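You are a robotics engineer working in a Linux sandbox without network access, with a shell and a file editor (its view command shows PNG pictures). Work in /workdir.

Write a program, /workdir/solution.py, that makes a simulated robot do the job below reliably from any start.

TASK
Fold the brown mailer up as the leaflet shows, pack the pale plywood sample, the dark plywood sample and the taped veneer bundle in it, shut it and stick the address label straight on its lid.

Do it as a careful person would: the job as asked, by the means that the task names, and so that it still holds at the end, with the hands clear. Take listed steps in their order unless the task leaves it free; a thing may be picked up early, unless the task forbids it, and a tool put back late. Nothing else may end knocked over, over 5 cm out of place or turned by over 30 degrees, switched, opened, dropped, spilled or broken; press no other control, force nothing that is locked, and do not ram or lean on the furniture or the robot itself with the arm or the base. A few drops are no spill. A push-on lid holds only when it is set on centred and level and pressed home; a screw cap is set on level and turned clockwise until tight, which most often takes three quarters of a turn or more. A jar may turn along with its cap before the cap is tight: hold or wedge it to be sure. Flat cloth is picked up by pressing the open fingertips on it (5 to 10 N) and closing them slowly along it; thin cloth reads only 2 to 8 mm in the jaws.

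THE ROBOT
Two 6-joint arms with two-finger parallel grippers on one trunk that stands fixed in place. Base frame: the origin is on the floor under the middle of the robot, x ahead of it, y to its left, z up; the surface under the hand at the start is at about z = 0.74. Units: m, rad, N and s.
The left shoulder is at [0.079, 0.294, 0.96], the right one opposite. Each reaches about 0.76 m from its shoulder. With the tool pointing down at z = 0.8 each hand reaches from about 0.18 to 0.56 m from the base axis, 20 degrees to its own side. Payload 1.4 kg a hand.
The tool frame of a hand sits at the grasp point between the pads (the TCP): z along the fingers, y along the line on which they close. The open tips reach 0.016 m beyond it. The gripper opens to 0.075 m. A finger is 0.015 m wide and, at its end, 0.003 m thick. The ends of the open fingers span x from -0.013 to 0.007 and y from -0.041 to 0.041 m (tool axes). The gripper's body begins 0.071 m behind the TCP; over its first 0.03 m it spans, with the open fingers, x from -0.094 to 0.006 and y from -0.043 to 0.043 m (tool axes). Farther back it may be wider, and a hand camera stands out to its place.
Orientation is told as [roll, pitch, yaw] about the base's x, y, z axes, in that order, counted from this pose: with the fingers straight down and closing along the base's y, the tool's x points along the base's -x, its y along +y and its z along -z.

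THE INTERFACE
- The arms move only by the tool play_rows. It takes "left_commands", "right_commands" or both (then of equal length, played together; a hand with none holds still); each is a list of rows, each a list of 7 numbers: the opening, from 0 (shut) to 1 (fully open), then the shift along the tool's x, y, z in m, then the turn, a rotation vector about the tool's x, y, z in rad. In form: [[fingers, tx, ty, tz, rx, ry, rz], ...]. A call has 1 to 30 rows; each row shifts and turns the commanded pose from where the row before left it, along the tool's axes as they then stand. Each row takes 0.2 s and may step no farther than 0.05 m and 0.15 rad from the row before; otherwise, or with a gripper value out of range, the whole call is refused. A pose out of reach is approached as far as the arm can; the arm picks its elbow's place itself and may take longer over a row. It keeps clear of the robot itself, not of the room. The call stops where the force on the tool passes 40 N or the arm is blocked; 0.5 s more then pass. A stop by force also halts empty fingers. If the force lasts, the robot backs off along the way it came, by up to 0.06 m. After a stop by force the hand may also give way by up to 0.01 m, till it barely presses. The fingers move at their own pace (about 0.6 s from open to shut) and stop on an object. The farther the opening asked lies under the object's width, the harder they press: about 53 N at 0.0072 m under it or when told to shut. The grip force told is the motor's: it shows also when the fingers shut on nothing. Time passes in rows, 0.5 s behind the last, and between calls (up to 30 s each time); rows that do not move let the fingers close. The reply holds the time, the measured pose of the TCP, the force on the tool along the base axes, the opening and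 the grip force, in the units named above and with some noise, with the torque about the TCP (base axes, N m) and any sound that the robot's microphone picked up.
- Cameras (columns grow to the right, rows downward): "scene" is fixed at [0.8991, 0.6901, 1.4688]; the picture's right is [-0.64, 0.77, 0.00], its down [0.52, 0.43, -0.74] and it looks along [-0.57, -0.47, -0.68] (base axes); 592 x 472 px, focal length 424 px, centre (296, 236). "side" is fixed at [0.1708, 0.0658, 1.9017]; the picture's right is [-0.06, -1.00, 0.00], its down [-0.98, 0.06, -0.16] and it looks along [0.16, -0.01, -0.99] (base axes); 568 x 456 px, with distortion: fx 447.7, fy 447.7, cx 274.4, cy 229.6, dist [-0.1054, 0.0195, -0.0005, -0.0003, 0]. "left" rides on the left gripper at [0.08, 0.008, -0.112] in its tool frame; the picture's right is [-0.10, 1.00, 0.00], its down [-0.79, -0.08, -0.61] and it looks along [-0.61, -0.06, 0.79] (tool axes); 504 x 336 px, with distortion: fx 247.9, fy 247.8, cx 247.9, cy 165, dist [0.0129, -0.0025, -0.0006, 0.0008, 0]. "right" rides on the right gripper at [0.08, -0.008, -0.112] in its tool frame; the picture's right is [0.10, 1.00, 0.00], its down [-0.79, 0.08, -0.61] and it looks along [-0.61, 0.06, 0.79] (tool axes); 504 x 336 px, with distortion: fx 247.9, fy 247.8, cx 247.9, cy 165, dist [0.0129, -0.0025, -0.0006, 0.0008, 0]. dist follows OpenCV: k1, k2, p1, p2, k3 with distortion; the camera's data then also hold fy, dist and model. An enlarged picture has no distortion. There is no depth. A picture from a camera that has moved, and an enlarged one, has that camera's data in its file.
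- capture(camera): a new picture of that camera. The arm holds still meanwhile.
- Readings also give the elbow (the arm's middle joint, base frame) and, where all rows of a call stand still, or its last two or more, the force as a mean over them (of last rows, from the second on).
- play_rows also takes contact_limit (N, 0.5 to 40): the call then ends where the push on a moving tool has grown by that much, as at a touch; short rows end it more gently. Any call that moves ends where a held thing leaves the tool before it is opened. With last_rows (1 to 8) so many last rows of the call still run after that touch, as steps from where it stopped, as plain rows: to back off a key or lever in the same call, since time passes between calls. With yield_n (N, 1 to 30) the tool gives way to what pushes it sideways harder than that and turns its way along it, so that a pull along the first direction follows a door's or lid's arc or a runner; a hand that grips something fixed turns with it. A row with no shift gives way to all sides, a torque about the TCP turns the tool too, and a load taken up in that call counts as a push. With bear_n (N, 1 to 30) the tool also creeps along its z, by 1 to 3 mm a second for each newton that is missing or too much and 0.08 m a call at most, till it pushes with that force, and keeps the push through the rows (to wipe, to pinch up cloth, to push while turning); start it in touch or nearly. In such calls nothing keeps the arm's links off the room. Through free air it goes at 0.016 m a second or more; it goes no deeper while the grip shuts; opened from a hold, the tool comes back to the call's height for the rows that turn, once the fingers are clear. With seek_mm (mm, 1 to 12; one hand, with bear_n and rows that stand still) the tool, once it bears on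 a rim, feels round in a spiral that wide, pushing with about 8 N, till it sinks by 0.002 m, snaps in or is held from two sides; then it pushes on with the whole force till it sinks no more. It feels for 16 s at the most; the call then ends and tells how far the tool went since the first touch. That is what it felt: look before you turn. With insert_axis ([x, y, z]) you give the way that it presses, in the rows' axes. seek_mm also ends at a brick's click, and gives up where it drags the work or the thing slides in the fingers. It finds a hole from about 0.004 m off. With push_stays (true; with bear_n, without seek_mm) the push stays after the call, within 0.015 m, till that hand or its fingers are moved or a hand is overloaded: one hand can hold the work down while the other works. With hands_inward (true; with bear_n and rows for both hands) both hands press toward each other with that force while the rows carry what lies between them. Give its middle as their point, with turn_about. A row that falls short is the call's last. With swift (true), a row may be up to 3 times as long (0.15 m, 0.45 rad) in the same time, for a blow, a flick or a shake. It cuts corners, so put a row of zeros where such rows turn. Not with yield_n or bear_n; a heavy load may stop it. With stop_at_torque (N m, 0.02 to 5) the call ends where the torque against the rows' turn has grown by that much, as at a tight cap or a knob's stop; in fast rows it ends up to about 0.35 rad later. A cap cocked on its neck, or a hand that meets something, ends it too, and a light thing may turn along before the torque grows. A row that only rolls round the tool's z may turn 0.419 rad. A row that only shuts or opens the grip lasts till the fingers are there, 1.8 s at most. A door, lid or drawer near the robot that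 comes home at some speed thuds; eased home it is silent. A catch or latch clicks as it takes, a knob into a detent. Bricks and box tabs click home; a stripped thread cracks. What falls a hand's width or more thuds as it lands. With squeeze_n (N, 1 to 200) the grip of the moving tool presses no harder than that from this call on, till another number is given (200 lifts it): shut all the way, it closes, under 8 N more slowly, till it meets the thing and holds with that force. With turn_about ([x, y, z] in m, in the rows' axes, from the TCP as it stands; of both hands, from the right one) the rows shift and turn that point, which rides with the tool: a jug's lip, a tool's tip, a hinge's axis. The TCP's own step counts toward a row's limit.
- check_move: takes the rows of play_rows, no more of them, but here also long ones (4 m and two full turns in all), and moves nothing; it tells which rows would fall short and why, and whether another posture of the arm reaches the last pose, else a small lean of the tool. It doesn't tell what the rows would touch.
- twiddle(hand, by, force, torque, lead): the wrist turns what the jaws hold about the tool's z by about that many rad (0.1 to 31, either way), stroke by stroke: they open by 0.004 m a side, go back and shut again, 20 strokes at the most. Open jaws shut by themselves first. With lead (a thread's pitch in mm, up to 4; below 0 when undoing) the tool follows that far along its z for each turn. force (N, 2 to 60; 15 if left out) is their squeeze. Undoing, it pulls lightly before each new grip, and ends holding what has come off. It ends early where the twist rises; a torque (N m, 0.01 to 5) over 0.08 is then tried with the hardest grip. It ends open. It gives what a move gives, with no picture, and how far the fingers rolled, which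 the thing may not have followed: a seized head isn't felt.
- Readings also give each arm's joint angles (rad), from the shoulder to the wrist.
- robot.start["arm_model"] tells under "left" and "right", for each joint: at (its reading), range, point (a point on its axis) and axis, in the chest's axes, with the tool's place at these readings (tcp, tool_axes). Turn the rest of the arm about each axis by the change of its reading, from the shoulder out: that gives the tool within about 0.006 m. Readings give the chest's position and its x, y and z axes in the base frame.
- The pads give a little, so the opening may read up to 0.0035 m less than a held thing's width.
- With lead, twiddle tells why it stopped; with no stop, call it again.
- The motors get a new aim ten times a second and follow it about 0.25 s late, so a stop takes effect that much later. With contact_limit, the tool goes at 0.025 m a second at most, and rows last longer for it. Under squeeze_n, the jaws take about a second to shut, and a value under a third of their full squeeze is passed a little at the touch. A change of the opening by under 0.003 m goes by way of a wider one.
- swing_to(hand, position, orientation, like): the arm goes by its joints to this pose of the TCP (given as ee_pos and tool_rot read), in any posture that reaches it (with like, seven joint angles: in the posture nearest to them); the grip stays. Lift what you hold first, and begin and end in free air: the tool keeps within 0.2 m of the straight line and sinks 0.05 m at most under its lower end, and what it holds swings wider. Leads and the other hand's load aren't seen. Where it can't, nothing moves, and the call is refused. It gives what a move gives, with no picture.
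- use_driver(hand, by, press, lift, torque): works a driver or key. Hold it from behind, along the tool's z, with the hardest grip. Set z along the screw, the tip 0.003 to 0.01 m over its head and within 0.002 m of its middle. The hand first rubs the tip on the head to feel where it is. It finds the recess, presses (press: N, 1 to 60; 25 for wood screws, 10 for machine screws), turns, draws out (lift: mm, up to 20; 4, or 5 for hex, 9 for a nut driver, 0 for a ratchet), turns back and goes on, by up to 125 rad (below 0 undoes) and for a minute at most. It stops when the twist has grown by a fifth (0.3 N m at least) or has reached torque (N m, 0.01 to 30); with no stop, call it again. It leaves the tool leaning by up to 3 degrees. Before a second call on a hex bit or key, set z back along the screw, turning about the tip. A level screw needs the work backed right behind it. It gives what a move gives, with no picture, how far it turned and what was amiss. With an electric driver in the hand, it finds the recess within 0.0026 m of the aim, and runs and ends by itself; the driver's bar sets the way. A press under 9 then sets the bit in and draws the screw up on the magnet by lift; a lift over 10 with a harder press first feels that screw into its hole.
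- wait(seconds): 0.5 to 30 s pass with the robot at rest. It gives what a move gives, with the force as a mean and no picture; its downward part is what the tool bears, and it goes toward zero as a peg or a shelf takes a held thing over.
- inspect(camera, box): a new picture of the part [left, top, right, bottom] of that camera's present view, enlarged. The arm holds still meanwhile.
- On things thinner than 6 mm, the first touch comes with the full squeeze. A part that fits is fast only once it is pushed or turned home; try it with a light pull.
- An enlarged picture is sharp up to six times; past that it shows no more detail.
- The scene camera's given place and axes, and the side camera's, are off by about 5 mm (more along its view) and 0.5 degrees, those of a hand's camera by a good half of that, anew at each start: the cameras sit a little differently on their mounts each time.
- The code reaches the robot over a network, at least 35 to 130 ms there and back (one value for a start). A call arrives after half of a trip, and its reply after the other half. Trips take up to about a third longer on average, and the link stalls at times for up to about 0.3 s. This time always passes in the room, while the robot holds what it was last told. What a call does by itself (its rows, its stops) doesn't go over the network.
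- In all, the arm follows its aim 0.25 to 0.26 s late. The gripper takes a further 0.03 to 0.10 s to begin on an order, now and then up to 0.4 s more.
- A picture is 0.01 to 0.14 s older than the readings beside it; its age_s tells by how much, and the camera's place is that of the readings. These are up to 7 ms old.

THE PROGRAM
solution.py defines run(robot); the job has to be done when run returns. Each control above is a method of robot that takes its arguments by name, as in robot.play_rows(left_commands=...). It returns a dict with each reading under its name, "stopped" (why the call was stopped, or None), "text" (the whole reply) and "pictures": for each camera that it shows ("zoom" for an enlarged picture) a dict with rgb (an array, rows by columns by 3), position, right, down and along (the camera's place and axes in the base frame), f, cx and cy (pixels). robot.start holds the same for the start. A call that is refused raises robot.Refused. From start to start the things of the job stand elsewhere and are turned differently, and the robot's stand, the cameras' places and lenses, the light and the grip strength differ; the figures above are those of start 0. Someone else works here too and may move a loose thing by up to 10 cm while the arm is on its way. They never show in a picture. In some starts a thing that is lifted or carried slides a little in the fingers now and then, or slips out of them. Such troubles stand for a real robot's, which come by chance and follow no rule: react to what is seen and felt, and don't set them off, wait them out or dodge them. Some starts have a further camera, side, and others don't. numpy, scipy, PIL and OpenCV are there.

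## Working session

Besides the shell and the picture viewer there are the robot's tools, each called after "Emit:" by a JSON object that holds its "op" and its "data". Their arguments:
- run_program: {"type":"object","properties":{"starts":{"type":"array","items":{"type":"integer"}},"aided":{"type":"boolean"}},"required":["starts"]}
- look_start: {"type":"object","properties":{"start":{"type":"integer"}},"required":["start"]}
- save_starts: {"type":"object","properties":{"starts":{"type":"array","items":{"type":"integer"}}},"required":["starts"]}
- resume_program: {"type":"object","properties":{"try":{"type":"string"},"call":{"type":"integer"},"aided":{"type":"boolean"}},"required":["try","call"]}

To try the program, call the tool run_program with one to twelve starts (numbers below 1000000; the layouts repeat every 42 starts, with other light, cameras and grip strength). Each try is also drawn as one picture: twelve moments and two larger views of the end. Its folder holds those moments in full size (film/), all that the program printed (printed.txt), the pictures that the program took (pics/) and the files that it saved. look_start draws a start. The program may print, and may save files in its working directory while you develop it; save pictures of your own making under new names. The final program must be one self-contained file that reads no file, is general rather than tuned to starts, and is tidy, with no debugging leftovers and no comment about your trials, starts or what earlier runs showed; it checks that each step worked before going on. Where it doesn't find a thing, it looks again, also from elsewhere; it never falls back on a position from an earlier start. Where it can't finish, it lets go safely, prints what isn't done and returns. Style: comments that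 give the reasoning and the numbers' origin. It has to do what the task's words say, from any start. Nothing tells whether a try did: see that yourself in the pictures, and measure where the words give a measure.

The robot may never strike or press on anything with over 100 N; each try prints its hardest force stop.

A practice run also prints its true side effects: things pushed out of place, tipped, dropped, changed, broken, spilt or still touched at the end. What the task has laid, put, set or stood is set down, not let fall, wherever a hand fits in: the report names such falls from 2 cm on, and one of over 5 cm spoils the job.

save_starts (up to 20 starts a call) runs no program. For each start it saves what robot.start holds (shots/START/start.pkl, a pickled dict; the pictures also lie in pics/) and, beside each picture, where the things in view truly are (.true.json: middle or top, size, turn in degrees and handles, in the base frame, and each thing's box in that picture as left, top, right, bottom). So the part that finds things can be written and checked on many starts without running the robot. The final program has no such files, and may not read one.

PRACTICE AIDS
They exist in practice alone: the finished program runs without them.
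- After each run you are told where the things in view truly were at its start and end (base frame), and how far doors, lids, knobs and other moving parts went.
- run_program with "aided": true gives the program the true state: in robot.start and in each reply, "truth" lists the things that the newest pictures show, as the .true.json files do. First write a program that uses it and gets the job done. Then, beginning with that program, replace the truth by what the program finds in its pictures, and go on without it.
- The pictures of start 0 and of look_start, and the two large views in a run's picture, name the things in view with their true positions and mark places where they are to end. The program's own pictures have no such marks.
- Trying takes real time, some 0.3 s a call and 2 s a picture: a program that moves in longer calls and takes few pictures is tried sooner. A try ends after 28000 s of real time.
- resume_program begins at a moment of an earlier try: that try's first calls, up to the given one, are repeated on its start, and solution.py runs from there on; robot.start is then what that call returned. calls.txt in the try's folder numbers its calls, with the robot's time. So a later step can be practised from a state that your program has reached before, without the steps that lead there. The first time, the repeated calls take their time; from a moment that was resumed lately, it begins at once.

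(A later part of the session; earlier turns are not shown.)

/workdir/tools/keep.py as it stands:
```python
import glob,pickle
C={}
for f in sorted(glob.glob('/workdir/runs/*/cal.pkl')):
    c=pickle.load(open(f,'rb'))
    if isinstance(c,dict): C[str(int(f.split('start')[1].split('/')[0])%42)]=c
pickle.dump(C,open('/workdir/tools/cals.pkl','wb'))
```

```bash
cd /workdir; ls; wc src/*.py
```

```text
pics
runs
shots
solution.py
src
start0
tools
view
   115    491   6778 src/dev.py
    92    428   7108 src/end.py
    91    421   6699 src/end_v1.py
    97    453   7397 src/end_v2.py
    28    101   1862 src/geo.py
    26    107   1487 src/kin.py
   213   1004  14883 src/lib.py
   126    553   8105 src/lib_v1.py
   170    754  11575 src/lib_v3.py
   359   1870  27551 src/ops.py
    30    157   2249 src/ops_v1.py
   100    452   8284 src/ops_v2.py
   108    478   8503 src/ops_v3.py
   237   1143  18784 src/ops_v4.py
   253   1227  20424 src/ops_v5.py
   273   1298  20633 src/ops_v6.py
   299   1475  22682 src/ops_v7.py
   175   1024  13487 src/plan.py
   151    877  11972 src/plan_v1.py
    66    343   5815 src/see.py
   120    577   9515 src/vis.py
    47    141   2812 src/x0.py
    41    108   2542 src/x1.py
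    54    215   3196 src/x10.py
    51    245   3349 src/x11.py
    23    111   1651 src/x12.py
    60    261   3679 src/x13.py
   102    554   7691 src/x14.py
    19     48   1232 src/x2.py
    21     48   1354 src/x3.py
    22     63    975 src/x4.py
    21     70    785 src/x5.py
    18     58   1469 src/x6.py
    47    175   2526 src/x7.py
    50    179   2641 src/x8.py
    52    196   2941 src/x9.py
    15    320   2602 src/xc.py
    12     44    656 src/xt.py
  3784  18069 277894 total
```

```bash
cd /workdir; cat src/x14.py; cat tools/mk.py; cat tools/mock.py
```

```text
LK=open('looks.pkl','wb')
def survey(b):
    """finds the blank, learns the arms' errors from it, and maps the table"""
    b.set(400,0,-90); b.joints({h:AWAY for h in NAME},75); views=[snap(b,c) for c in b.fixed]; pose,score,n=find_flat(views); b.box(); log('POSE',pose-[*b.c[:2],b.yaw],round(score,2),n); pose=A([*b.c[:2],b.yaw])
    for c,v in zip(b.fixed,views): b.fixed[c]=sight(v,pose,np.diag(1/v.spread**2),16)[0]; v.R,v.p=v.moved(b.fixed[c])
    b.blocks['far']=Block([840,0,880],0,[300,900,140]); key=str(START%42)
    for h,a in b.arm.items():
        own=[]
        if key in CALS: a.cal=A(CALS[key][h])
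        for q in LOOKS if key not in CALS else LOOKS[[0,2]]:
            b.joints({h:q}); own.append(snap(b,NAME[h]))
            if key not in CALS: learn(a,own[-1],pose)
        for v in own: v.R,v.p=true_camera(h,v.q,v.play,a.cal)
        b.joints({h:AWAY}); views+=own+list(gazes(b,[(400,-430*h),(520,-330*h)],430)); b.joints({h:AWAY})
    if key not in CALS: pickle.dump({h:b.arm[h].cal for h in NAME},open('cal.pkl','wb'))
    del b.blocks['far']; found=find_samples(views,footprint(b,5)); label,score=find_label(views); log('FOUND',found,label,score)
    if len(found)<3 or score<1: raise Short('the samples and the label were not all found')
    for n,(p,_) in zip(SAMPLES,found): note(b,n,p)
    note_label(b,label); known=footprint(b,12)|np.any([k.away(GRID*[1,1,0]+k.c*Z)<(45 if n=='feeder' else 20) for n,k in b.blocks.items()],0); b.blocks['clutter']=Clutter(views,known); park(b)
SAMPLES=('first','second','third')
def note_label(b,pose):
    c=A([*pose[:2],LABEL_Z]); b.things['label']=A(pose); b.blocks['label']=Block(c,pose[2],[45,57,10]); b.blocks['feeder']=b.feeder=Block([*(c+38*rot(Z,pose[2])@Y)[:2],777],pose[2],[72,71,44])
def retreat(b):
    for h in NAME:
        if norm(b.at(h)[:2])<260 and b.at(h)[2]<260:
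            g=b.goal(h).but(p=b.at(h),F=0*Z); b.go({h:g.but(g=min(75,b.arm[h].opening+14*(b.arm[h].opening>1)))},squeeze_n=200); g=b.goal(h); b.go({h:g.but(p=g.p-70*g.R[:,2])},v=20)
    b.held={}; park(b)
def look(b):
    guess=dict(pose=(*b.c[:2],b.yaw)); cams=[c for c in('side','scene','left','right') if c in b.cams or c=='scene']; seen=set(); pics=[]
    for c in cams:
        if c in b.fixed: b.zoom(c,(0,40,60),640); pic=b.last['pictures']['zoom']
        else: b.last={**b.last,**b.r.capture(camera=c)}; b.truth(); pic=b.last['pictures'][c]
        seen|={t['name'] for t in b.last.get('truth',[])}; pics.append({**pic,'cam':c,'rgb':cv2.imencode('.png',pic['rgb'])[1]})
    b.box(); log('ANG',b.last['t'],A([*b.c[:2],b.yaw]).round(),{k:round(v) for k,v in b.ang.items() if abs(v)>2})
    pickle.dump(dict(t=b.last['t'],pics=pics,guess=guess,th=b.th,ang=b.ang,seen=seen,fixed=b.fixed,blocks={n:(k.c,k.R,k.half) for n,k in b.blocks.items() if n!='clutter'},packed=b.packed,arm={h:dict(a.state(),qm=a.qm) for h,a in b.arm.items()}),LK); LK.flush()
def home(x,*turns): return lambda P:((P[:,0]-x)/25)**2+(P[:,1]/80)**2+np.min([((P[:,2]+90-a)/9)**2 for a in turns],0)
OUT,NEAR,SQUARE=home(455,-30,30),home(385,-14,14),home(415,0)
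def make_room(b):
    """samples that lie where the blank will be slid or worked on are set aside"""
    c=copy.copy(b); used=footprint(b,0)&False
    for where,grow in((OUT,45),(NEAR,45),(SQUARE,70)):
        way=next(routes(c,where,SAMPLES),[[*c.c[:2],c.yaw]])
        for p in way: c.set(*p); used|=footprint(c,25)
        used|=footprint(c,grow)
    gap=np.minimum(cv2.distanceTransform((~used).astype(np.uint8),cv2.DIST_L2,5),cv2.distanceTransform(b.blocks['clutter'].table&~footprint(b,15),cv2.DIST_L2,5)-2)*CELL
    for n in sorted(SAMPLES,key=lambda n:-abs(b.things[n][1])):
        if not used[b.blocks[n].away(GRID+(TABLE+9)*Z)==0].any(): continue
        side=np.sign(b.things[n][1]); cells=GRID[::4,::4].reshape(-1,3)+(TABLE+9)*Z; free=np.min([lookup(gap,cells)]+[k.away(cells)-22 for m,k in b.blocks.items() if m!=n],0)
        cost=np.where((free>52)&(cells[:,1]*side>0),norm((cells[:,:2]-[400,side*400])/[90,110],axis=1)**2+(np.maximum(75-free,0)/20)**2,np.inf); best=np.argsort(cost)[:8]
        transfer(b,n,[((*cells[i,:2],yaw),cost[i]) for i in best for yaw in(0,60,120)])
    park(b)
def perform(b,op,where,good=13):
    """does op where the mailer lies; if the arms can't do it well there, the mailer is first slid to where they can"""
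    for moves in range(7):
        step=op(b); cost=next(step); log('cost',cost)
        if cost<good or moves==6 or not where: break
        way=next((w for w in routes(b,where) if next(op(moved(b,w[-1])))<min(cost-3,30)),None)
        if way is None: break
        slide(b,way); park(b); look(b)
    if cost==np.inf: raise Short('the arms find no way')
    next(step,None)
def posed(b,**k): c=copy.copy(b); c.ang=bent(b.ang,**k); return c
def folded_ear(b): return max(('rbe','lbe'),key=b.ang.get)
def first_ear(b): return push(b,[flat_ear_pushes(posed(b,fw=100),'rbe' if b.yaw<-90 else'lbe')],by_front(100),22,3,dwell=10,lift=34)
def ear(n):
    def op(b):
        handle=by_front(87) if n[1]=='f' else by_ear(folded_ear(b))
        return push(b,[ear_pushes(posed(b,**handle[1]),n,136)],handle,22,3,dwell=10)
    return op
def wing(n): return lambda b:push(b,[wing_pushes(b,n)],by_front(92),16,4,dwell=12)
def tuck(b): return twist(b,'tf',tuck_ways(),[[{'tf':g,'l':-8},{'l':0,'tf':.6*g-3}] for g in(95,88,80)],press=3)
def pack(b):
    x,z=((-30,3),(30,3),(0,21))[len(b.packed)]; n=min((n for n in SAMPLES if n not in b.packed),key=lambda n:-x*(b.M.T@[*b.things[n][:2],0])[0])
    puts=[[b.into(g,b.world(x,4,90)).by(0,0,z,g=56)] for g,_ in GRIPS]; yield max(cheapest(b,h,puts,[c for _,c in GRIPS],[{'table':15,'base':15,**dict.fromkeys(b.packed,999)}]).min() for h in NAME)*3
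    transfer(b,n,[(b.world(x,4,90),0)],z); b.packed.append(n); del b.blocks[n]
def label(b):
    yield 0
    gaze(b,RIGHT,A([*b.things['label'][:2],LABEL_Z]),230); v=[snap(b,'right')]; p,score=find_label(v); p,share=fit_label(v,p); log('LABEL',p,score,share); note_label(b,p); stick(b,20,0,66.5); b.stuck=True
STEPS=[('crease the front wall',lambda b:b.ang['fw']>14,lambda b:raise_by_ear(b,'fw',10),OUT),
       ('raise the front wall',lambda b:b.ang['fw']>66,lambda b:push(b,(front_pushes(b,g) for g in(144,140,136)),near_hinge,most=9,dwell=10),OUT),
       ('fold a back ear',lambda b:b.ang[folded_ear(b)]>68,first_ear,NEAR),
       ('raise the back wall',lambda b:b.ang['bw']>40,lambda b:erect(b,folded_ear(b)),NEAR),
       *[(f'fold ear {n}',lambda b,n=n:b.ang[n]>68,ear(n),SQUARE) for n in('rbe','lbe','rfe','lfe')],
       *[(f'raise side {n}',lambda b,n=n:b.ang[n+'ow']>15,lambda b,n=n:raise_flap(b,n),SQUARE) for n in'rl'],
       *[(f'roll side {n}',lambda b,n=n:b.ang[n+'ow']>84,lambda b,n=n:roll(b,n),SQUARE) for n in'rl'],
       *[(f'fold wing {n}',lambda b,n=n:b.ang[n]>91 or b.ang['l']>50,wing(n),SQUARE) for n in('rlw','llw')],
       *[('pack',lambda b,k=k:len(b.packed)>k,pack,SQUARE) for k in range(3)],
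       ('fold the tuck flap',lambda b:b.ang['tf']>38,tuck,SQUARE),
       ('shut the lid',lambda b:b.ang['l']>84,close,SQUARE),
       ('stick the label',lambda b:hasattr(b,'stuck'),label,None)]
def run(robot):
    b=Rig(robot); tries=[0]*len(STEPS)
    try: survey(b); make_room(b); look(b)
    except Short as e: return log('FAIL',e)
    while True:
        k=next((k for k,s in enumerate(STEPS) if not s[1](b) and(tries[k]<3 or k<12)),None)
        if k is None or tries[k]==3: break
        name,_,op,where=STEPS[k]; tries[k]+=1; log('STEP',name,b.last['t'])
        try: perform(b,op,where); park(b)
        except Short as e: log('RETRY',e); retreat(b)
        look(b)
    log('FAIL' if k is not None else'END',tries); pause(b,15); look(b)
# mk.py EXP [RUN CALL]: builds solution.py from lib.py + geo.py + ops.py + EXP; with RUN CALL embeds the commanded state at that call
import sys,pickle,glob,base64
exec(open("/workdir/tools/keep.py").read())
pre='CMD=None\nCALS=%r\n'%({k:{h:c.tolist() for h,c in v.items()} for k,v in pickle.load(open('/workdir/tools/cals.pkl','rb')).items()},)
if len(sys.argv)>2:
    d=sorted(glob.glob(f'/workdir/runs/{sys.argv[2]}*'))[0]; n=int(sys.argv[3])
    t=float([l for l in open(d+'/calls.txt') if l.split()[0]==str(n)][0].split()[1])
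    f=open(d+'/rec.pkl','rb'); best=None
    try:
        while 1:
            r=pickle.load(f)
            if r[2]['t']<=t+0.06: best=r
    except EOFError: pass
    print('resume after',best[0],best[2]['t']); pre+='import pickle,base64\nCMD=pickle.loads(base64.b64decode(%r))\n'%base64.b64encode(pickle.dumps(best[1]))
open('/workdir/solution.py','w').write(pre+''.join(open(f'/workdir/src/{n}.py').read() for n in('lib','geo','vis','plan','see','ops','end',sys.argv[1])))
# smoke test of solution.py on an ideal robot: mock.py START
import os,sys,pickle,json,glob
s0=int(sys.argv[1]); os.makedirs(f'/tmp/m_start{s0}',exist_ok=True); os.chdir(f'/tmp/m_start{s0}'); exec(open('/workdir/solution.py').read())
class Mock:
    Refused=Exception
    def __init__(s):
        s.start=pickle.load(open(f'/workdir/shots/{s0%42}/start.pkl','rb')); s.t=0; s.n=0
        s.start['truth']=[t for f in glob.glob(f'/workdir/shots/{s0%42}/pics/*.true.json') for t in json.load(open(f))['things']]
        if CMD:
            for h in NAME: s.start[NAME[h]+'_joint angles']=np.insert(CMD[h]['qc'],2,0)
            s.start['truth']=[]; ANG.update(CMD['ang'])
        s.pose={h:fk(h,np.delete(A(s.start[NAME[h]+'_joint angles']),2))[:2] for h in NAME}; s.l=dict(s.start,text='',stopped=None,truth=[])
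    def play_rows(s,**k):
        for h in NAME:
            p,R=s.pose[h]
            for r in k.get(NAME[h]+'_commands',[]): p=p+R@A(r[1:4])*1000; R=R@expm(r[4:]); s.l[NAME[h]+'_opening']=r[0]*.075
            s.pose[h]=p,R; s.l[NAME[h]+'_joint angles']=np.insert(ik(h,p,R)[0],2,0)
        s.t+=.5+.2*max(len(k.get(n+'_commands',[])) for n in NAME.values()); s.l['t']=round(s.t,1); return dict(s.l)
    def capture(s,camera): return dict(s.l,pictures=s.start['pictures'])
    def inspect(s,**k): return dict(s.l)
    def wait(s,seconds): return dict(s.l)
    def swing_to(s,**k): return dict(s.l)
Rig.need=lambda s,h:A([0,0,1e-6]); Rig.at=lambda s,h,pt=TIP:s.goal(h,pt).p
ANG={k:0 for k in(*PANELS,'tilt')}; ANG.update({a.split('=')[0]:float(a.split('=')[1]) for a in sys.argv[2:]}); _tr=Rig.truth
def _t(s): _tr(s); s.ang=dict(ANG)
Rig.truth=_t; _b=Rig.box
def _box(s):
    if not hasattr(s,'boxed'): _b(s); s.boxed=1
Rig.box=_box
def after(name,f):
    old=globals()[name]
    def new(b,*a,**k):
        g=old(b,*a,**k); yield next(g); next(g,None); ANG.update(f(*a)); b.truth()
    globals()[name]=new
after('raise_flap',lambda n:{n+'ow':27}); after('raise_by_ear',lambda n,*a:{n:25}); after('erect',lambda n:{'bw':52}); after('twist',lambda n,*a:{n:50}); after('close',lambda:dict(l=90,tf=90))
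after('roll',lambda n:dict({n+k:90 for k in('ow','wt','iw')},fw=90,bw=90))
_tk=take_ear
def take_ear(b,h,*a):
    try: _tk(b,h,*a)
    except Short as e:
        if str(e)!='ear slips': raise
_s=sweep
def sweep(b,h,p,*a,**k): r=_s(b,h,p,*a,**k); ANG[p.H.name]={'fw':85,'bw':66,'rlw':97,'llw':97}.get(p.H.name,85); b.truth(); return r
def look(b): b.truth(); log('ANG',b.last['t'],A([*b.c[:2],b.yaw]).round())
def survey(b):
    b.box(); b.joints({h:WATCH for h in NAME},75); T={n.split()[0]:A([t['centre'][0]*1000,t['centre'][1]*1000,t['yaw']]) for n,t in b.th.items() if 'sample' in n or 'bundle' in n or n=='address label'}
    for n,k in zip(SAMPLES,('pale','dark','taped')): note(b,n,T[k])
    note_label(b,T['address']); c=Clutter.__new__(Clutter); c.table=((GRID[...,0]>170)&(GRID[...,0]<930)&(GRID[...,1]>-560)&(GRID[...,1]<650)).astype(np.uint8)
    x0=max([(b.c+b.M@e)[0] for e in EDGE_AT[::5] if (b.c+b.M@e)[1]>150]+[T[k][0]+50 for k in('pale','dark')]+[600])+25
    c.gap=cv2.distanceTransform(1-((GRID[...,0]>x0)&(GRID[...,1]>170)).astype(np.uint8),cv2.DIST_L2,5)*CELL; b.blocks['clutter']=c; c.table&=c.gap>0
seek=lambda *a:0; snap=lambda *a:None; find_label=lambda v:(0,0); fit_label=lambda v,p:(B.things['label'],1)
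_rk=rake
def rake(b,n): _rk(b,n); note(b,n,b.things[n]-[50,0,0])
_rd=Arm.read
def _r(s,l): _rd(s,l); s.opening=47 if abs(s.opening-40)<.1 else s.opening
Arm.read=_r; _i=Rig.__init__
def _init(s,r): global B; B=s; _i(s,r)
Rig.__init__=_init
m=Mock(); t0=time.time(); run(m); print('start',s0,'time',round(m.t),'cpu',round(time.time()-t0)); print(''.join(l[:170].rstrip()+'\n' for l in open('log.txt') if l.startswith(tuple(os.environ.get('SHOW','FAIL,RETRY,END,plan,transfer,label').split(',')))))
```

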